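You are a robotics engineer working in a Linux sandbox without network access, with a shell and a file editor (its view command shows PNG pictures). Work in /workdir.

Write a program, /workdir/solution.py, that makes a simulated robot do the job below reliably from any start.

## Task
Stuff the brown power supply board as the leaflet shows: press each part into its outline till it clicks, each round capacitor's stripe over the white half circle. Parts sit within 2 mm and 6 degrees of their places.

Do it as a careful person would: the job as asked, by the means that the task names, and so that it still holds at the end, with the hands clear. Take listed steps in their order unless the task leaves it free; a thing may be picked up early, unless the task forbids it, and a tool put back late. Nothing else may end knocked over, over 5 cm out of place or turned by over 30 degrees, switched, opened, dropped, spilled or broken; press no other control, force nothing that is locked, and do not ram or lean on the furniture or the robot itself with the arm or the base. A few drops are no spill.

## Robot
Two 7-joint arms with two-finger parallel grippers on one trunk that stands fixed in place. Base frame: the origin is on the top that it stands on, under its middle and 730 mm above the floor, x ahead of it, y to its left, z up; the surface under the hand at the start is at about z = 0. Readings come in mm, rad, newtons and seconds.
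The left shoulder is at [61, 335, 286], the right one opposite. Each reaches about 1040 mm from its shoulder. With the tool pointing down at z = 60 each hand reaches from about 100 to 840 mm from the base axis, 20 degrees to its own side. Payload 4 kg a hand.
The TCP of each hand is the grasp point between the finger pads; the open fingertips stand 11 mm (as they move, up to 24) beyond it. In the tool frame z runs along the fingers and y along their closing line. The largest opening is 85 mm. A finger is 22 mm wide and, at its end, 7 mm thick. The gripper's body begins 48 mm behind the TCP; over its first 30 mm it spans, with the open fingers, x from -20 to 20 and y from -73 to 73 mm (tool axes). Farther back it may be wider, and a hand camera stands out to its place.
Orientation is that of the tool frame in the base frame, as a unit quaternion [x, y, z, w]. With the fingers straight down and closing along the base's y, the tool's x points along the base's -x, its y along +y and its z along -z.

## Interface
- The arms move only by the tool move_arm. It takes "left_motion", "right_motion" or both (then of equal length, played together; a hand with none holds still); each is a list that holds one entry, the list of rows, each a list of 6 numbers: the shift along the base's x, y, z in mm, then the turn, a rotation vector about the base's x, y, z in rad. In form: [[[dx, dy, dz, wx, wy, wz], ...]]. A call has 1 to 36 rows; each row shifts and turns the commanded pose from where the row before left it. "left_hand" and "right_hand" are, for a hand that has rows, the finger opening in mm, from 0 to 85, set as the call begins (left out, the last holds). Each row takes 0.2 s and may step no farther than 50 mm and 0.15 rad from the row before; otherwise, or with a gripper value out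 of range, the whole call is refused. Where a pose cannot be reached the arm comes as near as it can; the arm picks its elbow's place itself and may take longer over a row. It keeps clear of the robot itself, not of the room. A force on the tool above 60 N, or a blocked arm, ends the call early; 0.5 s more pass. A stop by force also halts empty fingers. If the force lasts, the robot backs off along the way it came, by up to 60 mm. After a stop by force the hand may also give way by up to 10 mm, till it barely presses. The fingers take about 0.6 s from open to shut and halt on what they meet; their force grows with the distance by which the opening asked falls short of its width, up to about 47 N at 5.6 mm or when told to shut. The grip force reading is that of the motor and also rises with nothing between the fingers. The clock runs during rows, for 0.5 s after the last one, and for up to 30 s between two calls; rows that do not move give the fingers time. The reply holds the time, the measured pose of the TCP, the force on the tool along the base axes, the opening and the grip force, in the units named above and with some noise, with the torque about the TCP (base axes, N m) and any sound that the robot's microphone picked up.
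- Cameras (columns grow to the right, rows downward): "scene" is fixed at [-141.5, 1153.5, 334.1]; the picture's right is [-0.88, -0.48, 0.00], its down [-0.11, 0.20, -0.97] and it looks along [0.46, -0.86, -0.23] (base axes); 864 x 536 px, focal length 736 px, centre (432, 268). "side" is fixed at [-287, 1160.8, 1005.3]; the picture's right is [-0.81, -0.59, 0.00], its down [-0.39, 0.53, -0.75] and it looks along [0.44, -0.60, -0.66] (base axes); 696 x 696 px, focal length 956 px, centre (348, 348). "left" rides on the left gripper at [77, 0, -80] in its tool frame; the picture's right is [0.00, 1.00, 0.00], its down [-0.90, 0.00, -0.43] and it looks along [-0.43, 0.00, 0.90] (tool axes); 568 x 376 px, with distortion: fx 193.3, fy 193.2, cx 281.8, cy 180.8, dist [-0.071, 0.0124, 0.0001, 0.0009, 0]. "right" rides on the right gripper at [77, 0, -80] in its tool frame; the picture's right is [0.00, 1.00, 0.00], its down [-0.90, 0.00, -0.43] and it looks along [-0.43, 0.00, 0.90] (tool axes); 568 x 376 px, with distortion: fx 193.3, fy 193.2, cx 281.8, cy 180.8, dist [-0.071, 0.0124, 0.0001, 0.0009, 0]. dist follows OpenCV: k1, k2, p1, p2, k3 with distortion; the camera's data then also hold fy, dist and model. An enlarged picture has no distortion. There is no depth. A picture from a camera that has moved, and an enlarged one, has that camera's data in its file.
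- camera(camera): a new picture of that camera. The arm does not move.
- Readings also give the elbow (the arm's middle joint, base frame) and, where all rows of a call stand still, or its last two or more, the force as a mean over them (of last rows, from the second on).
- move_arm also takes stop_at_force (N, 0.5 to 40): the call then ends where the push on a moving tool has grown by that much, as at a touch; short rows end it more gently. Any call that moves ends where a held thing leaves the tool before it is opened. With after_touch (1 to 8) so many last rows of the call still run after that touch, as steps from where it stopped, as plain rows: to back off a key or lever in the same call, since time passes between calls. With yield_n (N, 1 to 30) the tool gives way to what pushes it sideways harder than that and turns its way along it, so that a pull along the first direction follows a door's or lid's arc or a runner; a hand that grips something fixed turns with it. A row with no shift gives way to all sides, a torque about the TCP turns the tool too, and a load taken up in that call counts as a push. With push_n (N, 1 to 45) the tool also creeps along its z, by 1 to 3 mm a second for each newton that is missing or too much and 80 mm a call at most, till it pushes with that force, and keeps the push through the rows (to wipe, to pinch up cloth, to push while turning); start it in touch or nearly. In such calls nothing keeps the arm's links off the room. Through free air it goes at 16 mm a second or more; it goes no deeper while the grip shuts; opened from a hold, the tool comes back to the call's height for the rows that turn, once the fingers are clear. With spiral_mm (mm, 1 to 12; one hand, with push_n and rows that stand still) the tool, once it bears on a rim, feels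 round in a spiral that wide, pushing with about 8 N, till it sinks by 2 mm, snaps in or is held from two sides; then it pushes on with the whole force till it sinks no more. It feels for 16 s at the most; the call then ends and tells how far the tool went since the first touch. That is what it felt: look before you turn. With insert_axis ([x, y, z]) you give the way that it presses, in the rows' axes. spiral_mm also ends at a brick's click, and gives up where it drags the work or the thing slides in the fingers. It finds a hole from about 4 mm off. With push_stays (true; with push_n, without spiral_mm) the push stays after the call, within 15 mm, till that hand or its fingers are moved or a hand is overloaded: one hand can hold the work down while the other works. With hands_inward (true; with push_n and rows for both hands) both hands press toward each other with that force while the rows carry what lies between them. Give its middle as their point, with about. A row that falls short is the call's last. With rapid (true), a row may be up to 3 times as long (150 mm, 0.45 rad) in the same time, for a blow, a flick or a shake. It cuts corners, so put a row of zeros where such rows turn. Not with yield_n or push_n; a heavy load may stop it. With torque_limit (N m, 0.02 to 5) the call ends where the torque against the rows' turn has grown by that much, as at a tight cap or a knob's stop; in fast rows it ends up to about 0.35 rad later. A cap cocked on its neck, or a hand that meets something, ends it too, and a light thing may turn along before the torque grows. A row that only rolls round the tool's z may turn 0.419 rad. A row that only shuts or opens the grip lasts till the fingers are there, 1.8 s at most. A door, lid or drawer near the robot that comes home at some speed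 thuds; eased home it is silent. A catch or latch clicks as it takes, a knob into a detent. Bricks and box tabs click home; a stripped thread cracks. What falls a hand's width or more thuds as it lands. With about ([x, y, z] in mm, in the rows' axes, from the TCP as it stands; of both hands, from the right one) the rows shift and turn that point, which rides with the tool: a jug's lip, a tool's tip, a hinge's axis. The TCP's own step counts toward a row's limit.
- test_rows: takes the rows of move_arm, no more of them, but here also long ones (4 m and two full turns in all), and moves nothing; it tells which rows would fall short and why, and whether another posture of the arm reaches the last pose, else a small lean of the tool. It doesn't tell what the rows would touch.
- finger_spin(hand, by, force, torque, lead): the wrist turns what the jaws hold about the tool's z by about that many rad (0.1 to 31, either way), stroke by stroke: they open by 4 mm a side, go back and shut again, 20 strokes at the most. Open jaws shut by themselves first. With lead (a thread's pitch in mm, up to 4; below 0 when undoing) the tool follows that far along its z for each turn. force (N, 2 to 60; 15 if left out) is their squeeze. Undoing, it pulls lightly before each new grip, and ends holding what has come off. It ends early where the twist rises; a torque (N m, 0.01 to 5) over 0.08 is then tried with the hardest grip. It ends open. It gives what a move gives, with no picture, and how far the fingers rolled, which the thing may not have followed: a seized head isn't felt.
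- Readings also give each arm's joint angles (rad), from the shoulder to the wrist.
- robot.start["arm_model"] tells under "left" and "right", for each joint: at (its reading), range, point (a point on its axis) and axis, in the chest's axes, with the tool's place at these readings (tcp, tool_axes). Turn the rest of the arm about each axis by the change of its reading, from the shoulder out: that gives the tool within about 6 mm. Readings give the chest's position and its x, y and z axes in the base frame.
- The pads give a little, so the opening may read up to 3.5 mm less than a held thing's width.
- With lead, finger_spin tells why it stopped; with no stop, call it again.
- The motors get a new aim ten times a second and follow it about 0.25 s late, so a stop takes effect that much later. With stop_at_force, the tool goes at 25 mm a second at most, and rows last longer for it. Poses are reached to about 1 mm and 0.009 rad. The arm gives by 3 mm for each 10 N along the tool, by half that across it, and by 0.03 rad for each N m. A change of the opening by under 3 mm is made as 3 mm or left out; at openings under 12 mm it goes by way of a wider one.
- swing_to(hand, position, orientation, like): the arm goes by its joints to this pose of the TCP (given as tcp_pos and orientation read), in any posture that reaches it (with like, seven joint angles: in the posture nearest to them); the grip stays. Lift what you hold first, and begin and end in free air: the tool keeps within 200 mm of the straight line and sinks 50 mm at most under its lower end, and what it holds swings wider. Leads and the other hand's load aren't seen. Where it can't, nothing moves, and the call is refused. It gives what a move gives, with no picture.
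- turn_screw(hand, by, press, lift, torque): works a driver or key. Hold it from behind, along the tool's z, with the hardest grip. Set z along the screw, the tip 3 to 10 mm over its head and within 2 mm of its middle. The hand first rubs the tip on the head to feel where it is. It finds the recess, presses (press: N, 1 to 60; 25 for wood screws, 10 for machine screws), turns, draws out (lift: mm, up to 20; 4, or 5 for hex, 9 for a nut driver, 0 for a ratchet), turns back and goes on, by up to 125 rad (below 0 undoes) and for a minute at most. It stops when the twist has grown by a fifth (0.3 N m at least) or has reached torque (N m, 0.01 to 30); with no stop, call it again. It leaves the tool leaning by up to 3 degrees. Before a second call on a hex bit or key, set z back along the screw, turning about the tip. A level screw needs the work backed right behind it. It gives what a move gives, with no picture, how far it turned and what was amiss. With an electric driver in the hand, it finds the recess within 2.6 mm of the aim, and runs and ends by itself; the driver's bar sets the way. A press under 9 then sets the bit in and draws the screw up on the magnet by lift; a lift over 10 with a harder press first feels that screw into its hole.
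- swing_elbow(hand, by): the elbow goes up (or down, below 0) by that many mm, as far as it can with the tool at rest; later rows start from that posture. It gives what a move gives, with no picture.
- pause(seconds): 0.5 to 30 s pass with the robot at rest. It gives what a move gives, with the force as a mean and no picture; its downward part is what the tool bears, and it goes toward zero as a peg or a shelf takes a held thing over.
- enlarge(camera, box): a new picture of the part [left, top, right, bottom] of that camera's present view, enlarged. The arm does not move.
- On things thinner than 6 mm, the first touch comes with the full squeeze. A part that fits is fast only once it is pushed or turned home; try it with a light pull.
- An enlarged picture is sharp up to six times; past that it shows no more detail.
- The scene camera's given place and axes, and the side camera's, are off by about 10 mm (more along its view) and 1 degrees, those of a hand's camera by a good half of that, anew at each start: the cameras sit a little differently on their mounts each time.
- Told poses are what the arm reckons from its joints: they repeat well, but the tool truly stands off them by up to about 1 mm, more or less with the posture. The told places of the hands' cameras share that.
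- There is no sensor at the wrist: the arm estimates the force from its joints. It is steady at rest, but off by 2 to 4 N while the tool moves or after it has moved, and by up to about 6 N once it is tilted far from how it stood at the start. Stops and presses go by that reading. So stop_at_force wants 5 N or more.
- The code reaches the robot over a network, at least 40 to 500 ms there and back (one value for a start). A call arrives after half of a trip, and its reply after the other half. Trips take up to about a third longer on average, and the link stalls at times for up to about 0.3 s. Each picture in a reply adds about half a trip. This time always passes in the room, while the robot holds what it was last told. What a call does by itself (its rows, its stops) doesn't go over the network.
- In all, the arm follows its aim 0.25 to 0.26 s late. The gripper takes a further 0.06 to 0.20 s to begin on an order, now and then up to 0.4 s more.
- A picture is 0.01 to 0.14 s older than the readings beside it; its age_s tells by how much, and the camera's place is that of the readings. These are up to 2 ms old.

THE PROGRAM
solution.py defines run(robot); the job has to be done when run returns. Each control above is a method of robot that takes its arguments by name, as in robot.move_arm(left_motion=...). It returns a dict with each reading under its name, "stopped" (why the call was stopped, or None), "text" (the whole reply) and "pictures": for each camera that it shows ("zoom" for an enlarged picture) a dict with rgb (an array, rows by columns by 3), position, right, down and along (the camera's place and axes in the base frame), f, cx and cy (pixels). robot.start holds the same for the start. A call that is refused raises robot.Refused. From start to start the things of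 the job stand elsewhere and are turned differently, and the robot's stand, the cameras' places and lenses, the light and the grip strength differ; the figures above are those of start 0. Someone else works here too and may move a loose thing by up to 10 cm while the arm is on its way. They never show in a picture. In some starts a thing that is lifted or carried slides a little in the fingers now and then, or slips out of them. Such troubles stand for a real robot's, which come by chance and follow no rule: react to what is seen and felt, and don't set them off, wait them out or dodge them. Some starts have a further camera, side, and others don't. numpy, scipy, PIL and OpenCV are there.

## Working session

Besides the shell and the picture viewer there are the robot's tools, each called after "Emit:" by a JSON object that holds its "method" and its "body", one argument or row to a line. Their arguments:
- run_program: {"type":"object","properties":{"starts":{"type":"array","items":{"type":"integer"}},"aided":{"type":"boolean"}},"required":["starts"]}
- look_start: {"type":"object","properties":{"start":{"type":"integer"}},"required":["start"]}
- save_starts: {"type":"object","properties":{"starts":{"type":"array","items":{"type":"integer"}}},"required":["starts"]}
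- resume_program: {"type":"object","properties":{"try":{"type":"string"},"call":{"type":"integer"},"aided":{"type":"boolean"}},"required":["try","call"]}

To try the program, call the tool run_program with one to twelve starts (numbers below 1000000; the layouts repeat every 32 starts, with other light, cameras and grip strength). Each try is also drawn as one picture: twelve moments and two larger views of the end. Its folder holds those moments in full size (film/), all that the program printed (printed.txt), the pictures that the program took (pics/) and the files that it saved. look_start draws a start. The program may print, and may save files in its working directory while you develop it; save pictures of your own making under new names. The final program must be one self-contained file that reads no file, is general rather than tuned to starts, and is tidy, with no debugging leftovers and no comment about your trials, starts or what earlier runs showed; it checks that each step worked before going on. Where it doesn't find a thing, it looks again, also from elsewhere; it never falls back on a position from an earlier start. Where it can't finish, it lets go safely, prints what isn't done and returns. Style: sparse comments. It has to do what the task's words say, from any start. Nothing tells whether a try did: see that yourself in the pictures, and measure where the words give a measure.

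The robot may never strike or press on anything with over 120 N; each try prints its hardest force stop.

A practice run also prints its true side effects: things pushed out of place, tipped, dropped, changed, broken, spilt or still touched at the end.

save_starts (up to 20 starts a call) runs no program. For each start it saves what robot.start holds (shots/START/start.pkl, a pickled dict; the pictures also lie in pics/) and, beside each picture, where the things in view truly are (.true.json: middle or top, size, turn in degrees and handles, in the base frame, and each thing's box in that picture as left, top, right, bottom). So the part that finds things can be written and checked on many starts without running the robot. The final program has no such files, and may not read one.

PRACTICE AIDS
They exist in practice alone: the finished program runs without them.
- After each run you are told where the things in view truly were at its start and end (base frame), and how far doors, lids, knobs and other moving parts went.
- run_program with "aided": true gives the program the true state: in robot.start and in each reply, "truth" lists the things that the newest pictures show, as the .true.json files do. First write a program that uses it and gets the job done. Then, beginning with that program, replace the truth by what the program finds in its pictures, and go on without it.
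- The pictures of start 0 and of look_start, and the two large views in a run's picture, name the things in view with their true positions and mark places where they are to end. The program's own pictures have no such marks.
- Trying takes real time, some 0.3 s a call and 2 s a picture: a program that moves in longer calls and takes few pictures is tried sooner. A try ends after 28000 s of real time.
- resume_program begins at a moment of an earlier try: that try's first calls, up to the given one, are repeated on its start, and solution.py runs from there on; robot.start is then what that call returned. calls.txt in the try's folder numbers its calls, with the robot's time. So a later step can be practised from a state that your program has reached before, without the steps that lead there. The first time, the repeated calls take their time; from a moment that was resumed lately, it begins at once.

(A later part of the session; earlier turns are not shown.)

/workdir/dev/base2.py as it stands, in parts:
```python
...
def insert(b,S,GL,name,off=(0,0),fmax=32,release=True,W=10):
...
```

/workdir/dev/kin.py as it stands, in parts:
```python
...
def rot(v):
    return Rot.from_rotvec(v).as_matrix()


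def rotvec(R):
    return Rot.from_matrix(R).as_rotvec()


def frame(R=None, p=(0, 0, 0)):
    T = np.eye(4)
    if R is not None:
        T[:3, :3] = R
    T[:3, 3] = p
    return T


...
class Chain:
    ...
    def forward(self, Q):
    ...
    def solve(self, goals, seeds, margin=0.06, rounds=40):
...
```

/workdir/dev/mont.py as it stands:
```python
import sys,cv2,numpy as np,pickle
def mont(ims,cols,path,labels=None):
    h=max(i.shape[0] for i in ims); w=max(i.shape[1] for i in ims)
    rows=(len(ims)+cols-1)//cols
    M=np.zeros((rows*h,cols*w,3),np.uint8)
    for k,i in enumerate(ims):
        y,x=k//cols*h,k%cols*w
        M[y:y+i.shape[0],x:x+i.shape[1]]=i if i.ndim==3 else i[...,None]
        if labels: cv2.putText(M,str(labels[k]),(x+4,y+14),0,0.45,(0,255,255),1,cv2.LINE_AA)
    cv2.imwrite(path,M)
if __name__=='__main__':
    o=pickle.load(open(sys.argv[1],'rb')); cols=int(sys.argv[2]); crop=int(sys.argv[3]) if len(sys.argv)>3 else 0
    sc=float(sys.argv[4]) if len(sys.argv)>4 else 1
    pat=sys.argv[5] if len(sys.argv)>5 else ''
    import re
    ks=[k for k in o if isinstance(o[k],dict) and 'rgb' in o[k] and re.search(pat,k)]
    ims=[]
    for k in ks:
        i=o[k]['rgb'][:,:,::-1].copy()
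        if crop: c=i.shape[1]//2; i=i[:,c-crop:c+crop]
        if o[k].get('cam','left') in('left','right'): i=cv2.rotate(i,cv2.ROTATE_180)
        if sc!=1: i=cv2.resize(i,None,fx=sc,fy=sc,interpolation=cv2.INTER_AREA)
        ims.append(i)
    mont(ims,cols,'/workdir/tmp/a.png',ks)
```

Emit:
{"method": "run_program", "body": {
  "starts": [0,1,3],
  "aided": true
}}

```text
start 0: the program ran to its end; ended at 72 s after 21 calls; force stops 0; side effects: none; picture: runs/011_start0/film.png
truly, at the start (base frame, mm): short white header middle [471.0, 91.0, 5.0], turned 161.0 degrees; long cream header middle [501.0, 638.0, 5.0], turned -60.0 degrees; blue relay middle [475.0, 388.0, 8.0], turned -77.0 degrees; yellow block capacitor middle [44.0, 121.0, 6.0], turned 131.0 degrees; yellow block capacitor middle [159.0, 610.0, 6.0], turned -60.0 degrees; red dipped capacitor middle [571.0, 512.0, 6.0], turned 27.0 degrees; red dipped capacitor middle [474.0, 250.0, 6.0], turned 77.0 degrees; black round capacitor middle [658.0, -79.0, 6.0], turned 160.0 degrees; black round capacitor middle [307.0, 121.0, 6.0], turned 84.0 degrees; green round capacitor middle [184.0, 338.0, 8.0], turned 54.0 degrees; green round capacitor middle [520.0, 492.0, 8.0], turned 177.0 degrees; green round capacitor middle [186.0, 123.0, 8.0], turned 1.0 degrees; copper line choke middle [341.0, 456.0, 17.0], turned -172.0 degrees; copper line choke middle [438.0, 411.0, 9.0], turned 97.0 degrees; small teal transformer middle [444.0, 198.0, 10.0], turned 122.0 degrees; large yellow transformer middle [146.0, 224.0, 17.0], turned 108.0 degrees
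truly, at the end (base frame, mm): short white header middle [471.0, 91.0, 5.0], turned 161.0 degrees; long cream header middle [501.0, 638.0, 5.0], turned -60.0 degrees; blue relay middle [475.0, 388.0, 8.0], turned -77.0 degrees; yellow block capacitor middle [44.0, 121.0, 6.0], turned 131.0 degrees; yellow block capacitor middle [159.0, 610.0, 6.0], turned -60.0 degrees; red dipped capacitor middle [571.0, 512.0, 6.0], turned 27.0 degrees; red dipped capacitor middle [474.0, 250.0, 6.0], turned 77.0 degrees; black round capacitor middle [307.0, 121.0, 6.0], turned 84.0 degrees; green round capacitor middle [184.0, 338.0, 8.0], turned 54.0 degrees; green round capacitor middle [520.0, 492.0, 8.0], turned 177.0 degrees; green round capacitor middle [186.0, 123.0, 8.0], turned 1.0 degrees; copper line choke middle [341.0, 456.0, 17.0], turned -172.0 degrees; copper line choke middle [438.0, 411.0, 9.0], turned 97.0 degrees; small teal transformer middle [444.0, 198.0, 10.0], turned 122.0 degrees; large yellow transformer middle [146.0, 224.0, 17.0], turned 108.0 degrees; finned heat sink middle [365.0, 139.0, 8.0], turned -86.0 degrees
START 1798783264.5751538
swing left [350. 330. 250.] dq 1.33 dt 4.6 real 2.1 err [-0.4  0.2  0.3] [ 0.002 -0.002 -0.006] q [ 1.429  0.288  1.761  2.058 -0.312  1.157 -2.679] qerr 0.039 None 
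go short [250. 330. 130.] t 33.6 left [255.4, 329.9, 134.8] F [0.9, -1.8, -0.3] M [0.27, 0.15, 0.04] w 85.2 0.1 stop None | 
swing right [ 350. -330.  250.] dq 1.91 dt 6.0 real 2.8 err [ 0.8 -0.1  0.1] [ 0.     0.    -0.002] q [-1.087  0.129 -1.175  2.004  0.134  1.091  2.998] qerr 0.004 None 
go short [400. 100. 150.] t 59.8 right [181.6, 98.1, 149.9] F [-0.7, 0.5, 0.5] M [-0.23, 0.04, -0.08] w 85.2 0.1 stop None | 
END 1798783299.8861227

start 1: the program ran to its end; ended at 72 s after 21 calls; force stops 0; side effects: none; picture: runs/011_start1/film.png
truly, at the start (base frame, mm): short white header middle [255.0, 102.0, 5.0], turned 56.0 degrees; long cream header middle [178.0, 575.0, 5.0], turned 140.0 degrees; blue relay middle [489.0, 661.0, 8.0], turned 18.0 degrees; yellow block capacitor middle [94.0, -16.0, 6.0], turned -31.0 degrees; yellow block capacitor middle [173.0, 382.0, 6.0], turned -105.0 degrees; red dipped capacitor middle [429.0, 268.0, 6.0], turned -5.0 degrees; red dipped capacitor middle [573.0, 545.0, 6.0], turned -170.0 degrees; black round capacitor middle [172.0, 227.0, 6.0], turned 39.0 degrees; black round capacitor middle [427.0, 55.0, 6.0], turned 152.0 degrees; green round capacitor middle [451.0, 428.0, 8.0], turned 108.0 degrees; green round capacitor middle [188.0, 514.0, 8.0], turned 61.0 degrees; green round capacitor middle [534.0, -124.0, 8.0], turned 158.0 degrees; copper line choke middle [475.0, 400.0, 9.0], turned -76.0 degrees; copper line choke middle [438.0, 169.0, 9.0], turned 61.0 degrees; small teal transformer middle [518.0, -62.0, 10.0], turned 72.0 degrees; large yellow transformer middle [362.0, -175.0, 17.0], turned -111.0 degrees
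truly, at the end (base frame, mm): short white header middle [255.0, 102.0, 5.0], turned 56.0 degrees; long cream header middle [178.0, 575.0, 5.0], turned 140.0 degrees; blue relay middle [489.0, 661.0, 8.0], turned 18.0 degrees; yellow block capacitor middle [94.0, -16.0, 6.0], turned -31.0 degrees; yellow block capacitor middle [173.0, 382.0, 6.0], turned -105.0 degrees; red dipped capacitor middle [429.0, 268.0, 6.0], turned -5.0 degrees; red dipped capacitor middle [573.0, 545.0, 6.0], turned -170.0 degrees; black round capacitor middle [172.0, 227.0, 6.0], turned 39.0 degrees; black round capacitor middle [427.0, 55.0, 6.0], turned 152.0 degrees; green round capacitor middle [451.0, 428.0, 8.0], turned 108.0 degrees; green round capacitor middle [188.0, 514.0, 8.0], turned 61.0 degrees; green round capacitor middle [534.0, -124.0, 8.0], turned 158.0 degrees; copper line choke middle [475.0, 400.0, 9.0], turned -76.0 degrees; copper line choke middle [438.0, 169.0, 9.0], turned 61.0 degrees; small teal transformer middle [518.0, -62.0, 10.0], turned 72.0 degrees; large yellow transformer middle [362.0, -175.0, 17.0], turned -111.0 degrees
START 1798783264.6708708
swing left [350. 330. 250.] dq 1.93 dt 5.9 real 2.8 err [-0.2  0.3  0.5] [-0.004  0.004  0.002] q [ 1.426  0.283  1.745  2.056 -0.3    1.155 -2.688] qerr 0.029 None 
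go short [250. 330. 130.] t 35.0 left [252.6, 330.3, 130.7] F [0.9, 0.3, 1.2] M [0.01, 0.17, -0.05] w 85.2 0.2 stop None | 
go short [330. 330. 200.] t 37.2 left [327.7, 329.1, 198.7] F [-0.3, 1.8, 0.0] M [-0.31, -0.12, -0.09] w 85.2 0.1 stop None | 
swing right [ 350. -330.  250.] dq 1.91 dt 5.9 real 2.7 err [0.2 0.1 0. ] [ 0.008  0.002 -0.002] q [-1.07   0.131 -1.164  2.002  0.141  1.094  2.988] qerr 0.012 None 
go short [400. 100. 150.] t 60.8 right [181.7, 99.3, 149.9] F [1.7, -0.2, 0.5] M [0.08, 0.27, -0.05] w 85.2 0.0 stop None | 
END 1798783299.6690652

start 3: the program ran to its end; ended at 65 s after 21 calls; force stops 0; side effects: none; picture: runs/011_start3/film.png
truly, at the start (base frame, mm): short white header middle [157.0, 107.0, 5.0], turned 45.0 degrees; long cream header middle [414.0, 637.0, 5.0], turned 15.0 degrees; blue relay middle [153.0, 577.0, 8.0], turned -131.0 degrees; yellow block capacitor middle [420.0, -176.0, 6.0], turned 59.0 degrees; yellow block capacitor middle [427.0, 273.0, 6.0], turned -77.0 degrees; red dipped capacitor middle [115.0, 406.0, 6.0], turned 130.0 degrees; red dipped capacitor middle [193.0, 282.0, 6.0], turned -157.0 degrees; black round capacitor middle [398.0, 133.0, 6.0], turned 42.0 degrees; black round capacitor middle [226.0, 118.0, 6.0], turned 146.0 degrees; green round capacitor middle [346.0, 660.0, 8.0], turned -97.0 degrees; green round capacitor middle [164.0, 377.0, 8.0], turned -139.0 degrees; green round capacitor middle [477.0, -180.0, 8.0], turned -137.0 degrees; copper line choke middle [524.0, 579.0, 9.0], turned -20.0 degrees; copper line choke middle [465.0, 413.0, 9.0], turned -33.0 degrees; small teal transformer middle [427.0, 56.0, 10.0], turned 115.0 degrees; large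 yellow transformer middle [95.0, 198.0, 17.0], turned -174.0 degrees
truly, at the end (base frame, mm): short white header middle [157.0, 107.0, 5.0], turned 45.0 degrees; long cream header middle [414.0, 637.0, 5.0], turned 15.0 degrees; blue relay middle [153.0, 577.0, 8.0], turned -131.0 degrees; yellow block capacitor middle [420.0, -176.0, 6.0], turned 59.0 degrees; yellow block capacitor middle [427.0, 273.0, 6.0], turned -77.0 degrees; red dipped capacitor middle [115.0, 406.0, 6.0], turned 130.0 degrees; red dipped capacitor middle [193.0, 282.0, 6.0], turned -157.0 degrees; black round capacitor middle [398.0, 133.0, 6.0], turned 42.0 degrees; black round capacitor middle [226.0, 118.0, 6.0], turned 146.0 degrees; green round capacitor middle [346.0, 660.0, 8.0], turned -97.0 degrees; green round capacitor middle [164.0, 377.0, 8.0], turned -139.0 degrees; green round capacitor middle [477.0, -180.0, 8.0], turned -137.0 degrees; copper line choke middle [524.0, 579.0, 9.0], turned -20.0 degrees; copper line choke middle [465.0, 413.0, 9.0], turned -33.0 degrees; small teal transformer middle [427.0, 56.0, 10.0], turned 115.0 degrees; large yellow transformer middle [95.0, 198.0, 17.0], turned -174.0 degrees
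START 1798783264.8817964
swing left [350. 330. 250.] dq 1.47 dt 4.5 real 2.1 err [ 0.  -0.1  0. ] [-0.004  0.     0.004] q [ 1.435  0.288  1.758  2.058 -0.305  1.155 -2.683] qerr 0.034 None 
swing right [ 350. -330.  250.] dq 1.91 dt 5.7 real 2.6 err [ 0.5 -0.6  0.3] [-0.004 -0.002  0.   ] q [-1.077  0.122 -1.152  2.005  0.122  1.087  3.012] qerr 0.018 None 
go short [400. 100. 150.] t 54.6 right [182.7, 98.9, 150.0] F [-0.3, -0.8, 0.7] M [0.1, 0.02, -0.1] w 85.2 0.0 stop None | 
END 1798783297.1329656
```

```bash
cd /workdir; cat > dev/t2.py <<'EOF'
import sys; sys.path.insert(0,'dev')
from kin import *
import pickle
np.set_printoptions(suppress=True,linewidth=200,precision=2)
st=pickle.load(open('shots/0/start.pkl','rb'))
ch={h:Chain(st['arm_model'][h],np.array(st['chest position'])) for h in('left','right')}
for h,q0,T0,G,q1,T1,dt,real,ex in pickle.load(open('runs/011_start0/pics.pkl','rb'))['log']:
    d=G[:3,3]-T0[:3,3]; w=rotvec(G[:3,:3]@T0[:3,:3].T); n=int(max(np.ceil(np.linalg.norm(d)/45),np.ceil(np.linalg.norm(w)/.14)))
    q=q0; ok_all=True
    for s in np.linspace(0,1,n+1)[1:]:
        Q,ok=ch[h].solve([frame(rot(w*s)@T0[:3,:3],T0[:3,3]+s*d)],q,margin=0.0); q=Q[0]; ok_all&=ok[0]
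    T,P,_=ch[h].forward(q1)
    print(h[0],G[:3,3],'n',n,'dt %.1f/%.1f real %.1f'%(dt,n*.2+.9,real),q1,'pred',q,ok_all,'elbow',P[0,3].round(),'fk',np.linalg.norm(T[0,:3,3]-T1[:3,3]).round(1),ex)
EOF
python3 dev/t2.py; grep -h "go short \[306" -B1 runs/008_start0/printed.txt | head -3 | cut -c1-200
```

```text
r [ 330. -330.  280.] n 8 dt 3.0/2.5 real 1.4 [ 0.79 -0.1   0.74  2.02  0.07  1.19  3.06] pred [ 0.81 -0.1   0.75  2.02  0.07  1.19  3.05] True elbow [  39. -361.  705.] fk 0.5 
l [330. -20. 200.] n 8 dt 2.7/2.5 real 1.5 [ 1.72  1.08  1.78  1.71 -1.04  1.68 -3.06] pred [ 1.72  1.09  1.79  1.72 -1.06  1.7  -3.05] True elbow [ 17. -41. 480.] fk 0.3 
l [330. 420. 200.] n 12 dt 4.2/3.3 real 2.0 [ 0.68  1.07  2.11  2.17 -0.85  1.67 -3.04] pred [ 0.69  1.05  2.1   2.18 -0.85  1.65 -3.05] True elbow [358. 108. 484.] fk 0.5 
l [200. 650. 200.] n 6 dt 2.1/2.1 real 1.2 [-0.15  0.7   1.63  2.   -0.74  1.29 -2.14] pred [-0.14  0.7   1.63  2.   -0.74  1.28 -2.14] True elbow [332. 385. 602.] fk 0.5 
l [400. 620. 200.] n 15 dt 4.7/3.9 real 2.2 [-0.07  0.57  0.99  1.69 -0.52  1.17 -0.89] pred [-0.06  0.57  1.    1.7  -0.52  1.17 -0.89] True elbow [291. 355. 637.] fk 0.5 
l [300. 300. 200.] n 14 dt 3.9/3.7 real 2.0 [ 0.63 -0.02  0.5   2.27  0.02  0.9  -0.31] pred [ 0.66 -0.03  0.54  2.27  0.02  0.89 -0.31] True elbow [ 58. 339. 707.] fk 0.6 
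l [280. 100. 200.] n 11 dt 3.1/3.1 real 1.5 [ 1.06  0.16  0.3   2.07 -0.06  0.92 -2.32] pred [ 1.02  0.16  0.25  2.07 -0.05  0.92 -2.32] True elbow [ 99. 271. 701.] fk 0.5 
l [330. 330. 200.] n 12 dt 3.4/3.3 real 1.8 [ 0.66  0.05  0.7   2.2  -0.04  0.9  -3.07] pred [ 0.81  0.05  0.86  2.21 -0.05  0.9  -3.05] True elbow [ 86. 319. 706.] fk 0.2 
l [250. 330. 130.] n 3 dt 1.9/1.5 real 0.9 [ 0.85  0.04  0.91  2.53 -0.05  0.58 -3.05] pred [ 0.45  0.05  0.49  2.53 -0.05  0.57 -3.05] False elbow [ 80. 320. 706.] fk 0.6 
l [330. 330. 200.] n 3 dt 1.7/1.5 real 0.9 [ 1.    0.07  1.07  2.21 -0.07  0.9  -3.02] pred [ 1.05  0.07  1.14  2.21 -0.08  0.9  -3.01] True elbow [ 86. 305. 705.] fk 0.4 
l [330. 600. 280.] n 7 dt 3.0/2.3 real 1.4 [ 0.08  0.34  1.17  1.74 -0.33  1.28 -1.98] pred [ 0.1   0.34  1.2   1.74 -0.33  1.29 -1.97] True elbow [204. 327. 681.] fk 0.9 
r [330. -60. 200.] n 12 dt 3.3/3.3 real 1.7 [-0.07  0.91 -1.61  1.85  0.93  1.43  2.97] pred [-0.08  0.82 -1.51  1.85  0.85  1.34  3.05] True elbow [ 387. -366.  549.] fk 0.5 
r [330. -60. 120.] n 7 dt 2.3/2.3 real 1.1 [-0.69  1.55 -1.65  2.4   1.66  0.74  2.93] pred [-0.7   1.48 -1.59  2.41  1.67  0.65  2.92] True elbow [ 375. -609.  303.] fk 0.9 
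r [300. 100. 150.] n 13 dt 3.8/3.5 real 1.9 [ 0.4   1.13 -1.5   1.55  1.12  1.51  1.21] pred [ 0.4   1.11 -1.48  1.56  1.11  1.49  1.22] True elbow [ 412. -194.  472.] fk 0.4 
r [150. 100. 150.] n 16 dt 4.2/4.1 real 2.0 [ 0.64  1.28 -1.76  1.75  1.25  1.7   2.81] pred [ 0.64  1.28 -1.76  1.75  1.25  1.7   2.8 ] True elbow [ 390. -100.  412.] fk 0.5 
r [400. 100. 150.] n 15 dt 1.9/3.9 real 1.1 [ 0.68  1.53 -2.07  1.73  1.44  2.05  3.06] pred [ 0.91  1.72 -2.15  2.53  1.44  2.04  3.05] False elbow [396. -77. 308.] fk 0.8 
r [330. -60. 150.] n 17 dt 4.4/4.3 real 2.2 [-0.03  1.16 -1.71  1.93  1.14  1.55  1.21] pred [ 0.06  1.42 -1.98  1.93  1.27  1.89  1.06] True elbow [ 443. -353.  460.] fk 0.4 
r [330. -60. 120.] n 13 dt 3.7/3.5 real 1.9 [-0.67  1.63 -1.73  2.41  1.67  0.87  2.92] pred [-0.63  1.79 -1.88  2.41  1.66  1.08  2.94] True elbow [ 381. -602.  266.] fk 0.3 
r [ 330. -330.  250.] n 13 dt 3.7/3.5 real 1.7 [-1.11  0.83 -1.96  2.05  0.74  1.51  2.07] pred [-1.1   0.82 -1.96  2.05  0.75  1.5   2.07] True elbow [ 184. -610.  575.] fk 0.4 
REFUSED right [306. 111. 105.] True [ 0.46  1.04 -1.2   1.56  1.    1.26  2.78] it found no way there; nothing moved
go short [306. 111. 105.] t 194.0 right [309.1, 77.6, 116.1] F [-0.6, -1.1, -0.7] M [0.07, -0.08, 0.04] w 24.4 0.0 stop None | 
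go short [306. 111.  40.] t 195.1 right [309.7, 77.3, 114.9] F [-0.6, -0.2, -0.3] M [-0.07, -0.07, 0.06] w 24.4 0.1 stop None | 
```

View /workdir/runs/008_start0/film/08_200s.png

```text
The path /workdir/runs/008_start0/film/08_200s.png does not exist. Please provide a valid path.
```

```bash
cd /workdir; ls runs/008_start0/film
```

```text
00_0s.png
01_19s.png
02_43s.png
03_61s.png
04_78s.png
05_95s.png
06_120s.png
07_143s.png
08_170s.png
09_202s.png
10_252s.png
11_281s.png
```

```bash
cd /workdir; cat > dev/t3.py <<'EOF'
import sys; sys.path.insert(0,'dev')
from kin import *
import pickle, cv2
from mont import mont
def proj(c,P):
    d=P-c['position']; z=d@c['along']; x=d@c['right']/z; y=d@c['down']/z
    k=c.get('dist',[0,0]); r2=x*x+y*y; s=1+k[0]*r2+k[1]*r2*r2
    u=c['f']*x*s+c['cx']; v=c['f']*y*s+c['cy']; u[(z<0)]=-9
    return u.astype('f4'),v.astype('f4')
ims=[]
for s in range(16):
    st=pickle.load(open(f'shots/{s}/start.pkl','rb'))
    X,Y=np.meshgrid(np.arange(850,-100,-3.),np.arange(950,-550,-3.),indexing='ij')
    c=st['pictures']['side']; im=cv2.remap(c['rgb'],*proj(c,np.stack([X,Y,0*X+10],-1)),cv2.INTER_LINEAR)
    for h,m0 in (('right',Y<200),('left',Y>=200)):
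        c=st['pictures'][h]; u,v=proj(c,np.stack([X,Y,0*X+10],-1)); i2=cv2.remap(c['rgb'],u,v,cv2.INTER_LINEAR); m=(v>0)&(v<215)&(u>0)&(u<567)&m0; im[m]=i2[m]
    im=im[...,::-1].copy()
    for p in ((60,330),(60,-330),(0,0)): cv2.circle(im,(int((950-p[1])/3),int((850-p[0])/3)),15,(0,0,255))
    ims.append(im)
mont(ims,4,'tmp/a.png',list(range(16)))
EOF
python3 dev/t3.py
```

```text
(no output)
```

View /workdir/tmp/a.png

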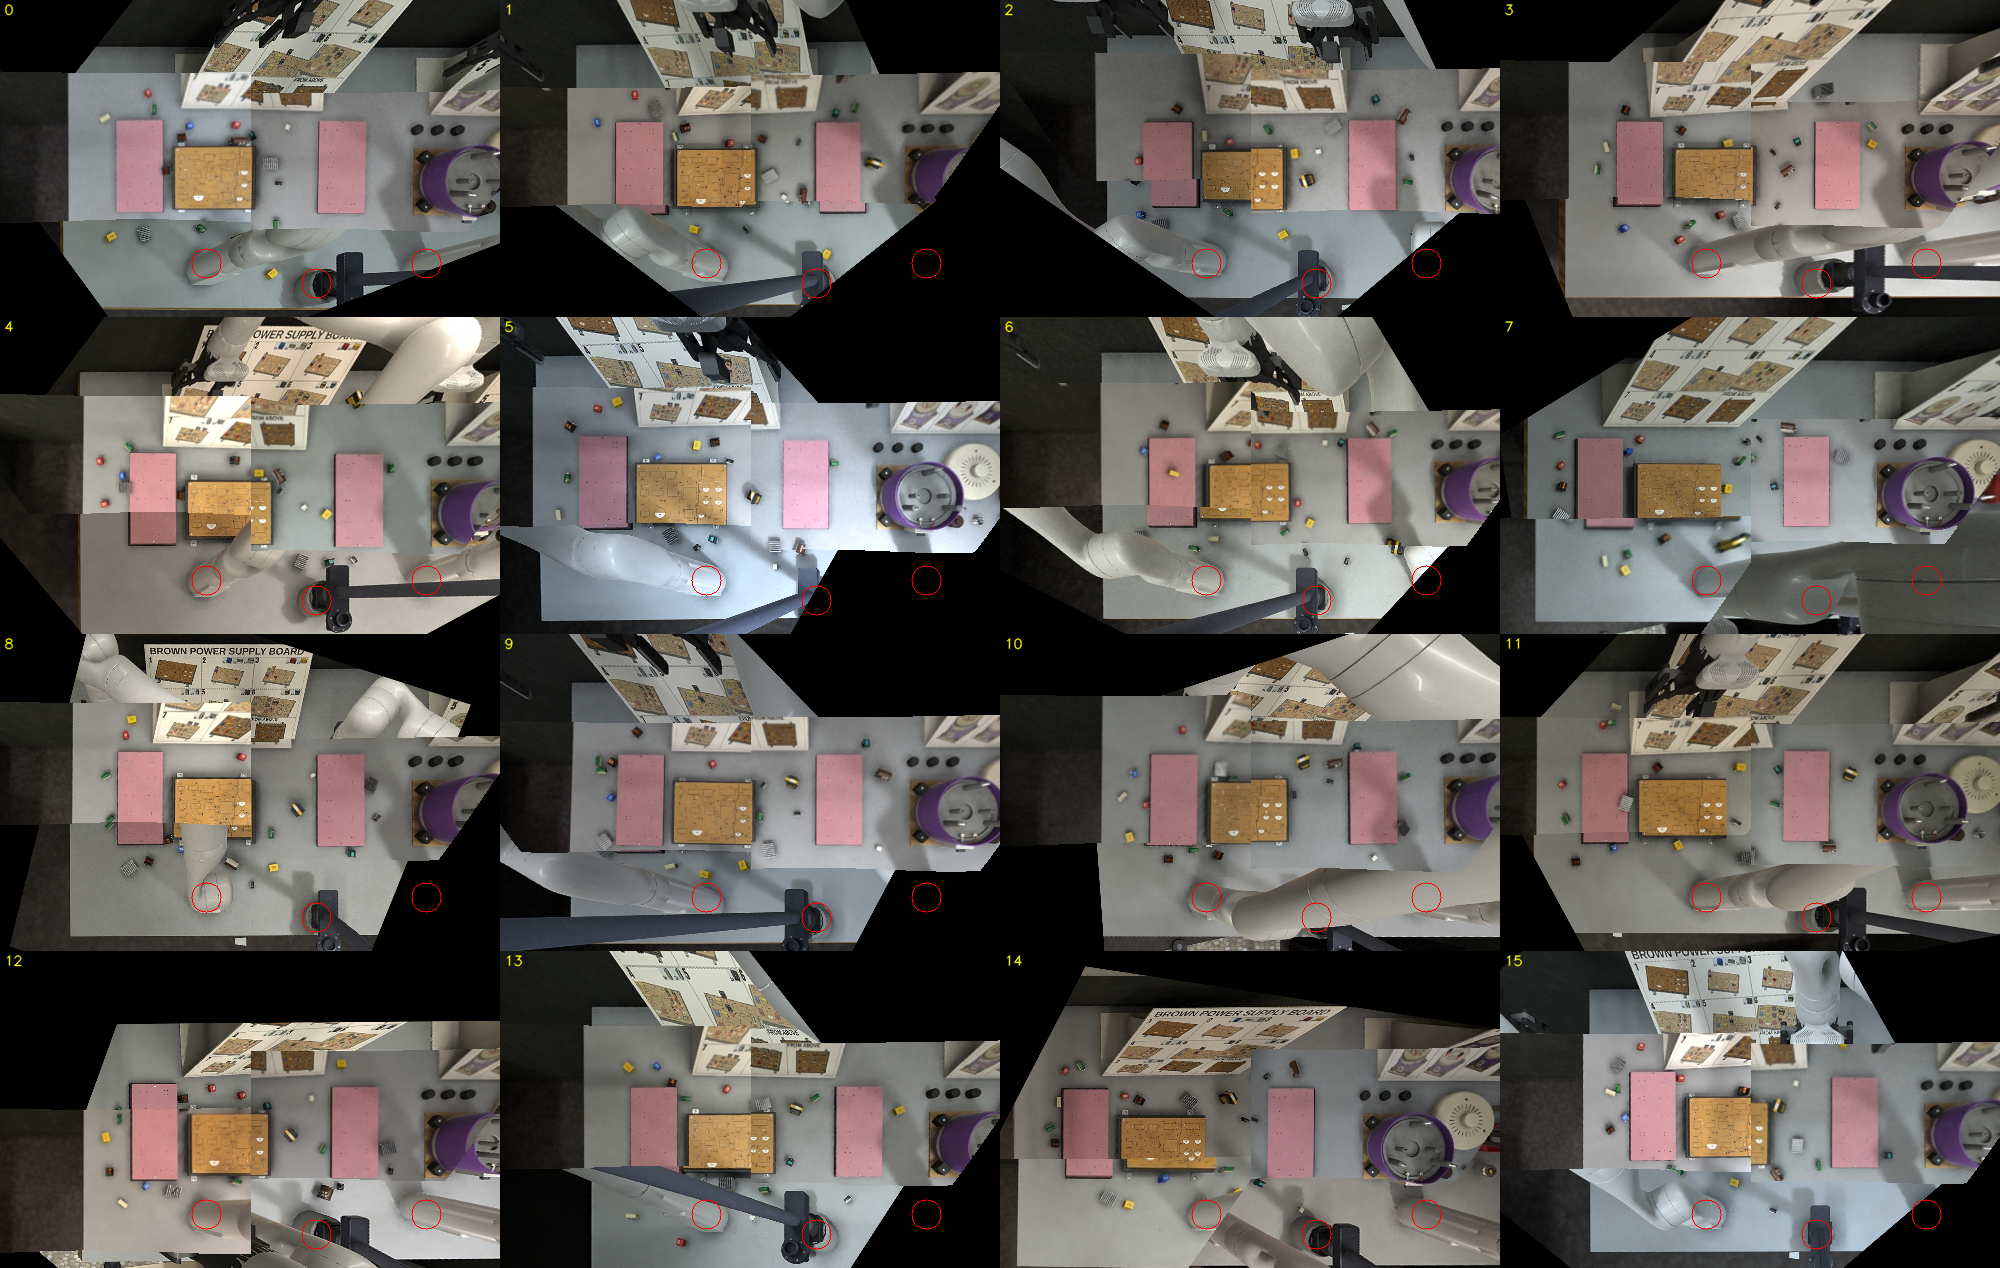

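```bash
cd /workdir; ls; ls dev runs shots tmp; wc -l dev/*.py; cat dev/kin.py dev/base1.py dev/base2.py
```

```text
dev
pics
runs
shots
solution.py
start0
tmp
dev:
base0.py
base1.py
base2.py
holes0.py
holes1.py
kin.py
mont.py
t1.py
t2.py
t3.py

runs:
002_start1
003_start0
004_start0
005_start0
006_start0
007_start0
008_start0
009_start0
010_start0
011_start0
011_start1
011_start3

shots:
0
1
10
11
12
13
14
15
2
3
4
5
6
7
8
9

tmp:
a.png
b.png
c.png
cal0.pkl
holes.npy
m0.png
m1.png
   44 dev/base0.py
   69 dev/base1.py
   52 dev/base2.py
   17 dev/holes0.py
  110 dev/holes1.py
   82 dev/kin.py
   24 dev/mont.py
   12 dev/t1.py
   13 dev/t2.py
   20 dev/t3.py
  443 total
import numpy as np
from scipy.spatial.transform import Rotation as Rot


def rot(v):
    return Rot.from_rotvec(v).as_matrix()


def rotvec(R):
    return Rot.from_matrix(R).as_rotvec()


def frame(R=None, p=(0, 0, 0)):
    T = np.eye(4)
    if R is not None:
        T[:3, :3] = R
    T[:3, 3] = p
    return T


def inv(T):
    return frame(T[:3, :3].T, -T[:3, :3].T @ T[:3, 3])


def apply(T, P):
    return np.asarray(P, float) @ T[:3, :3].T + T[:3, 3]


def unit(v):
    v = np.asarray(v, float)
    return v / np.maximum(np.linalg.norm(v, axis=-1, keepdims=True), 1e-12)


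def tool(z, y, p):
    z = unit(z)
    y = unit(y - np.dot(y, z) * z)
    return frame(np.stack([np.cross(y, z), y, z], 1), p)


class Chain:
    def __init__(self, model, chest):
        self.at = np.array(model['at'])
        self.lo, self.hi = np.array(model['range']).T
        self.point = np.array(model['point']) + chest
        self.axis = unit(model['axis'])
        axes = Rot.from_matrix(np.array(model['tool_axes']).T).as_matrix()
        self.tcp = frame(axes, np.array(model['tcp']) + chest)
        self.skew = [np.cross(np.eye(3), a) for a in self.axis]

    def forward(self, Q):
        Q = np.atleast_2d(Q) - self.at
        R = np.tile(np.eye(3), (len(Q), 1, 1))
        t = np.zeros((len(Q), 3))
        points, axes = [], []
        for j, K in enumerate(self.skew):
            points.append(R @ self.point[j] + t)
            axes.append(R @ self.axis[j])
            s, c = np.sin(Q[:, j, None, None]), np.cos(Q[:, j, None, None])
            R = R @ (np.eye(3) + s * K + (1 - c) * (K @ K))
            t = points[-1] - R @ self.point[j]
        T = np.tile(np.eye(4), (len(Q), 1, 1))
        T[:, :3, :3] = R @ self.tcp[:3, :3]
        T[:, :3, 3] = R @ self.tcp[:3, 3] + t
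        return T, np.stack(points, 1), np.stack(axes, 1)

    def solve(self, goals, seeds, margin=0.06, rounds=40):
        goals = np.asarray(goals).reshape(-1, 4, 4)
        Q = np.array(np.broadcast_to(seeds, (len(goals), 7)))
        lo, hi = self.lo + margin, self.hi - margin
        for _ in range(rounds):
            T, P, A = self.forward(Q)
            turn = Rot.from_matrix(goals[:, :3, :3] @ T[:, :3, :3].transpose(0, 2, 1)).as_rotvec()
            e = np.hstack([(goals[:, :3, 3] - T[:, :3, 3]) / 300, turn])
            if np.abs(e).max() < 1e-4:
                break
            J = np.concatenate([np.cross(A, T[:, None, :3, 3] - P) / 300, A], 2)
            for _ in range(2):
                step = (J @ np.linalg.solve(J.transpose(0, 2, 1) @ J + 2e-3 * np.eye(6), e[..., None]))[..., 0]
                J = J * ~(((Q <= lo) & (step < 0)) | ((Q >= hi) & (step > 0)))[..., None]
            step /= np.maximum(1, np.abs(step).max(1, keepdims=True) / 0.5)
            Q = np.clip(Q + step, lo, hi)
        return Q, np.abs(e).max(1) < 2e-3
import time, pickle
class B:
    def __init__(s, robot, start=None):
        s.robot=robot; s.r=robot.start; s.out={}
        st=start or robot.start
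        s.chain={h:Chain(st['arm_model'][h], np.array(st['chest position'])) for h in ('left','right')}
        s.cams=st['pictures']; s.cmd={}
    def T(s,h): return frame(Rot.from_quat(s.r[h+'_orientation']).as_matrix(), s.r[h+'_tcp_pos'])
    def q(s,h): return np.array(s.r[h+'_joint angles'])
    def rep(s,h,tag=''):
        r=s.r; print(tag,'t',r['time'],h,r[h+'_tcp_pos'],'F',r[h+'_contact_force'],'M',r[h+'_moment'],'w',r[h+'_grip_width'],r[h+'_gripper_force'],'stop',r['stopped'],'|',s.extra())
    def extra(s):
        return ' / '.join(l for l in s.r['text'].split('\n') if not l.startswith(('left','right','chest','time')))
    def go(s, h, G, step=40, still=2, **kw):
        T=s.T(h); d=G[:3,3]-T[:3,3]; w=rotvec(G[:3,:3]@T[:3,:3].T)
        n = int(max(1, np.ceil(np.linalg.norm(d)/step), np.ceil(np.linalg.norm(w)/0.14)))
        rows = [list(map(float, list(d/n)+list(w/n)))]*n + [[0]*6]*still
        s.r = s.robot.move_arm(**{h+'_motion':[rows]}, **kw)
        E=inv(G)@s.T(h)
        if s.r['stopped'] or np.linalg.norm(E[:3,3])>2: s.rep(h,'go short %s'%np.round(G[:3,3]))
        return s.r
    def rel(s,h,d,n=1,still=0,w=(0,0,0),**kw):
        rows=[[float(v)/n for v in list(d)+list(w)]]*n+[[0]*6]*still
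        s.r = s.robot.move_arm(**{h+'_motion':[rows]}, **kw); return s.r
    def swing(s,h,G,seed=None):
        c=s.chain[h]; q0=s.q(h)
        rng=np.random.default_rng(0)
        seeds=np.array([q0 if seed is None else seed]*24); seeds[1:]+=rng.normal(0,0.7,(23,7)); seeds=np.clip(seeds,c.lo,c.hi)
        Q,ok=c.solve([G]*24,seeds)
        _,P,_=c.forward(Q)
        cost=np.abs(Q-(q0 if seed is None else seed)).sum(1)+100*~ok+np.maximum(0,500-P[:,3,2])/50
        q=Q[cost.argmin()]
        t0=s.r['time']; t=time.time()
        try:
            s.r=s.robot.swing_to(hand=h,position=G[:3,3].tolist(),orientation=Rot.from_matrix(G[:3,:3]).as_quat().tolist(),like=q.tolist())
        except s.robot.Refused as e:
            print('REFUSED',h,np.round(G[:3,3]),ok[cost.argmin()],np.round(q,2),e); return False
        E=inv(G)@s.T(h)
        print('swing',h,np.round(G[:3,3]),'dq',np.abs(q-q0).max().round(2),'dt',round(s.r['time']-t0,1),'real',round(time.time()-t,1),'err',E[:3,3].round(1),rotvec(E[:3,:3]).round(3),'q',s.q(h),'qerr',np.abs(s.q(h)-q).max().round(3),s.r['stopped'],s.extra())
        return True
    def grip(s,h,w,n=4):
        s.r = s.robot.move_arm(**{h+'_motion':[[[0]*6]*n], h+'_hand':w}); return s.r
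    def cam(s,h,key=None):
        r=s.robot.camera(camera=h); c=r['pictures'][h]; c['state']={k:v for k,v in s.r.items() if k not in('pictures','arm_model')}; c['cam']=h; c['truth']=r.get('truth')
        if key: s.out[key]=c
        return c
    def zoom(s, h, P, half=31, key=None):
        cam=dict(s.cams[h]); H,W=cam['rgb'].shape[:2]
        if h in ('left','right'):
            C=s.T(h)@MOUNT; cam.update(position=C[:3,3],right=C[:3,0],down=C[:3,1],along=C[:3,2])
        d = np.array(P)-cam['position']
        x = d@cam['right']/(d@cam['along']); y = d@cam['down']/(d@cam['along'])
        k = cam.get('dist',[0,0]); r2=x*x+y*y; sc=1+k[0]*r2+k[1]*r2*r2
        u = cam['f']*x*sc+cam['cx']; v = cam['f']*y*sc+cam['cy']
        hw=half*W/H
        u=min(max(u,hw),W-hw); v=min(max(v,half),H-half)
        r=s.robot.enlarge(camera=h, box=[int(u-hw),int(v-half),int(u+hw),int(v+half)])
        c=r['pictures']['zoom']; c['state']={k:v for k,v in s.r.items() if k not in('pictures','arm_model')}; c['cam']=h; c['truth']=r.get('truth'); c['keys']=list(r)
        if key: s.out[key]=c
        return c
    def save(s): pickle.dump(s.out, open('pics.pkl','wb'))
_a=np.radians(25.5)
MOUNT=tool([-np.sin(_a),0,np.cos(_a)],np.array([-np.cos(_a),0,-np.sin(_a)]),[77,0,-80])
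def look(P,dist,az,el,roll=0):
    az,el,roll=np.radians([az,el,roll])
    d=np.array([np.cos(az)*np.cos(el),np.sin(az)*np.cos(el),-np.sin(el)])
    C=tool(d,np.array([np.cos(az)*np.sin(el),np.sin(az)*np.sin(el),np.cos(el)]),np.array(P)-dist*d)@frame(rot([0,0,roll]))
    return C@inv(MOUNT)
DOWN=np.diag([-1.,1,-1])
BOARD=frame(rot([0,0,0.0003]),[320.83,309.64,30.38])@frame(rot([0,0,-np.pi/2]))
def tip(w): return 11+np.sqrt(57.5**2-(37-(85.4-w)/2)**2)-44
def lying(c,yaw,H):
    a=np.radians(yaw); x=np.array([np.cos(a),np.sin(a),0]); y=np.array([0,0,1.]); z=np.cross(x,y)
    return frame(np.stack([x,y,z],1),np.array(c)-z*(H/2-5))
def shift(x=0,y=0,z=0): return frame(None,[x,y,z])
def up(T,z): return shift(z=z)@T
def handover(b,P,W,Tk,Hb,name,hold=5.,depth=1.,HP=(330,-40,100),deep=None):
    GR=tool([0,-1,0],np.array([1.,0,0]),[0,-Tk/2+depth+tip(W),hold-11])
    if GR[2,0]>0: GR=GR@frame(rot([0,0,np.pi]))
    G=P@GR
    b.grip('right',W+12,1)
    b.go('right',up(b.T('right'),30));b.swing('right',up(G,80)) or b.go('right',up(G,80))
    b.go('right',up(G,15)); b.go('right',G,step=8); b.rep('right','at')
    b.grip('right',0); b.rep('right','gripped')
    b.go('right',up(G,80))
    a=np.radians(50); zR=np.array([0,np.sin(a),-np.cos(a)]); Z=np.array([0,np.cos(a),np.sin(a)])
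    PH=frame(np.stack([np.cross(-zR,Z),-zR,Z],1),HP)
    b.go('right',up(PH@GR,30))
    b.go('right',PH@GR)
    GL=tool([0,0,-1],np.array([0,-1.,0]),[0,0,(deep or hold+1)+tip(Tk)])
    b.grip('left',Tk+8,1)
    b.go('left',up(PH@shift(z=50)@GL,40),step=30);b.go('left',PH@shift(z=50)@GL)
    b.go('left',PH@shift(z=20)@GL)
    b.zoom('right',HP,45,name+' R0'); b.zoom('left',HP,45,name+' L0')
    b.go('left',PH@GL,step=5); b.rep('left','in')
    b.grip('left',0); b.rep('left','closed'); b.rep('right')
    b.grip('right',W+14); b.rep('left','released')
    b.zoom('right',HP,45,name+' R2'); b.zoom('left',HP,45,name+' L2')
    b.go('right',PH@shift(y=60)@GR)
    return GL

def insert(b,S,GL,name,off=(0,0),fmax=32,release=True,W=10):
    G=S@shift(*off)@GL
    b.go('left',up(G,9),step=10); b.go('left',up(G,7))
    b.zoom('left',S[:3,3],45,name+' above')
    for i in range(22):
        b.rel('left',[0,0,-1],still=2); r=b.r
        print(name,off,i,(inv(S)@b.T('left')@inv(GL))[:3,3].round(1),r['left_contact_force'],r['left_grip_width'],b.extra())
        if b.r['left_contact_force'][2]>fmax or 'click' in r['text']: break
    b.zoom('left',S[:3,3],45,name+' in')
    return 'click' in r['text']
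def over(b,S,GL):
    T=b.T('left'); b.go('left',up(T,50)); G=S@GL
    b.go('left',up(G,100),step=30); b.go('left',up(G,20),step=20)
def leave(b,S,name,w):
    for i in range(4):
        b.rel('left',[0,0,3],still=2); b.rep('left','pull')
        if b.r['left_contact_force'][2]<-2.5: break
    b.grip('left',w); b.rel('left',[0,0,30],still=3)
    c=b.zoom('left',S[:3,3],45,name+' after'); print([t for t in c['truth'] if np.linalg.norm(t['centre']-S[:3,3])<30], S[:3,3])
    b.rel('left',[0,0,80],n=2)
```

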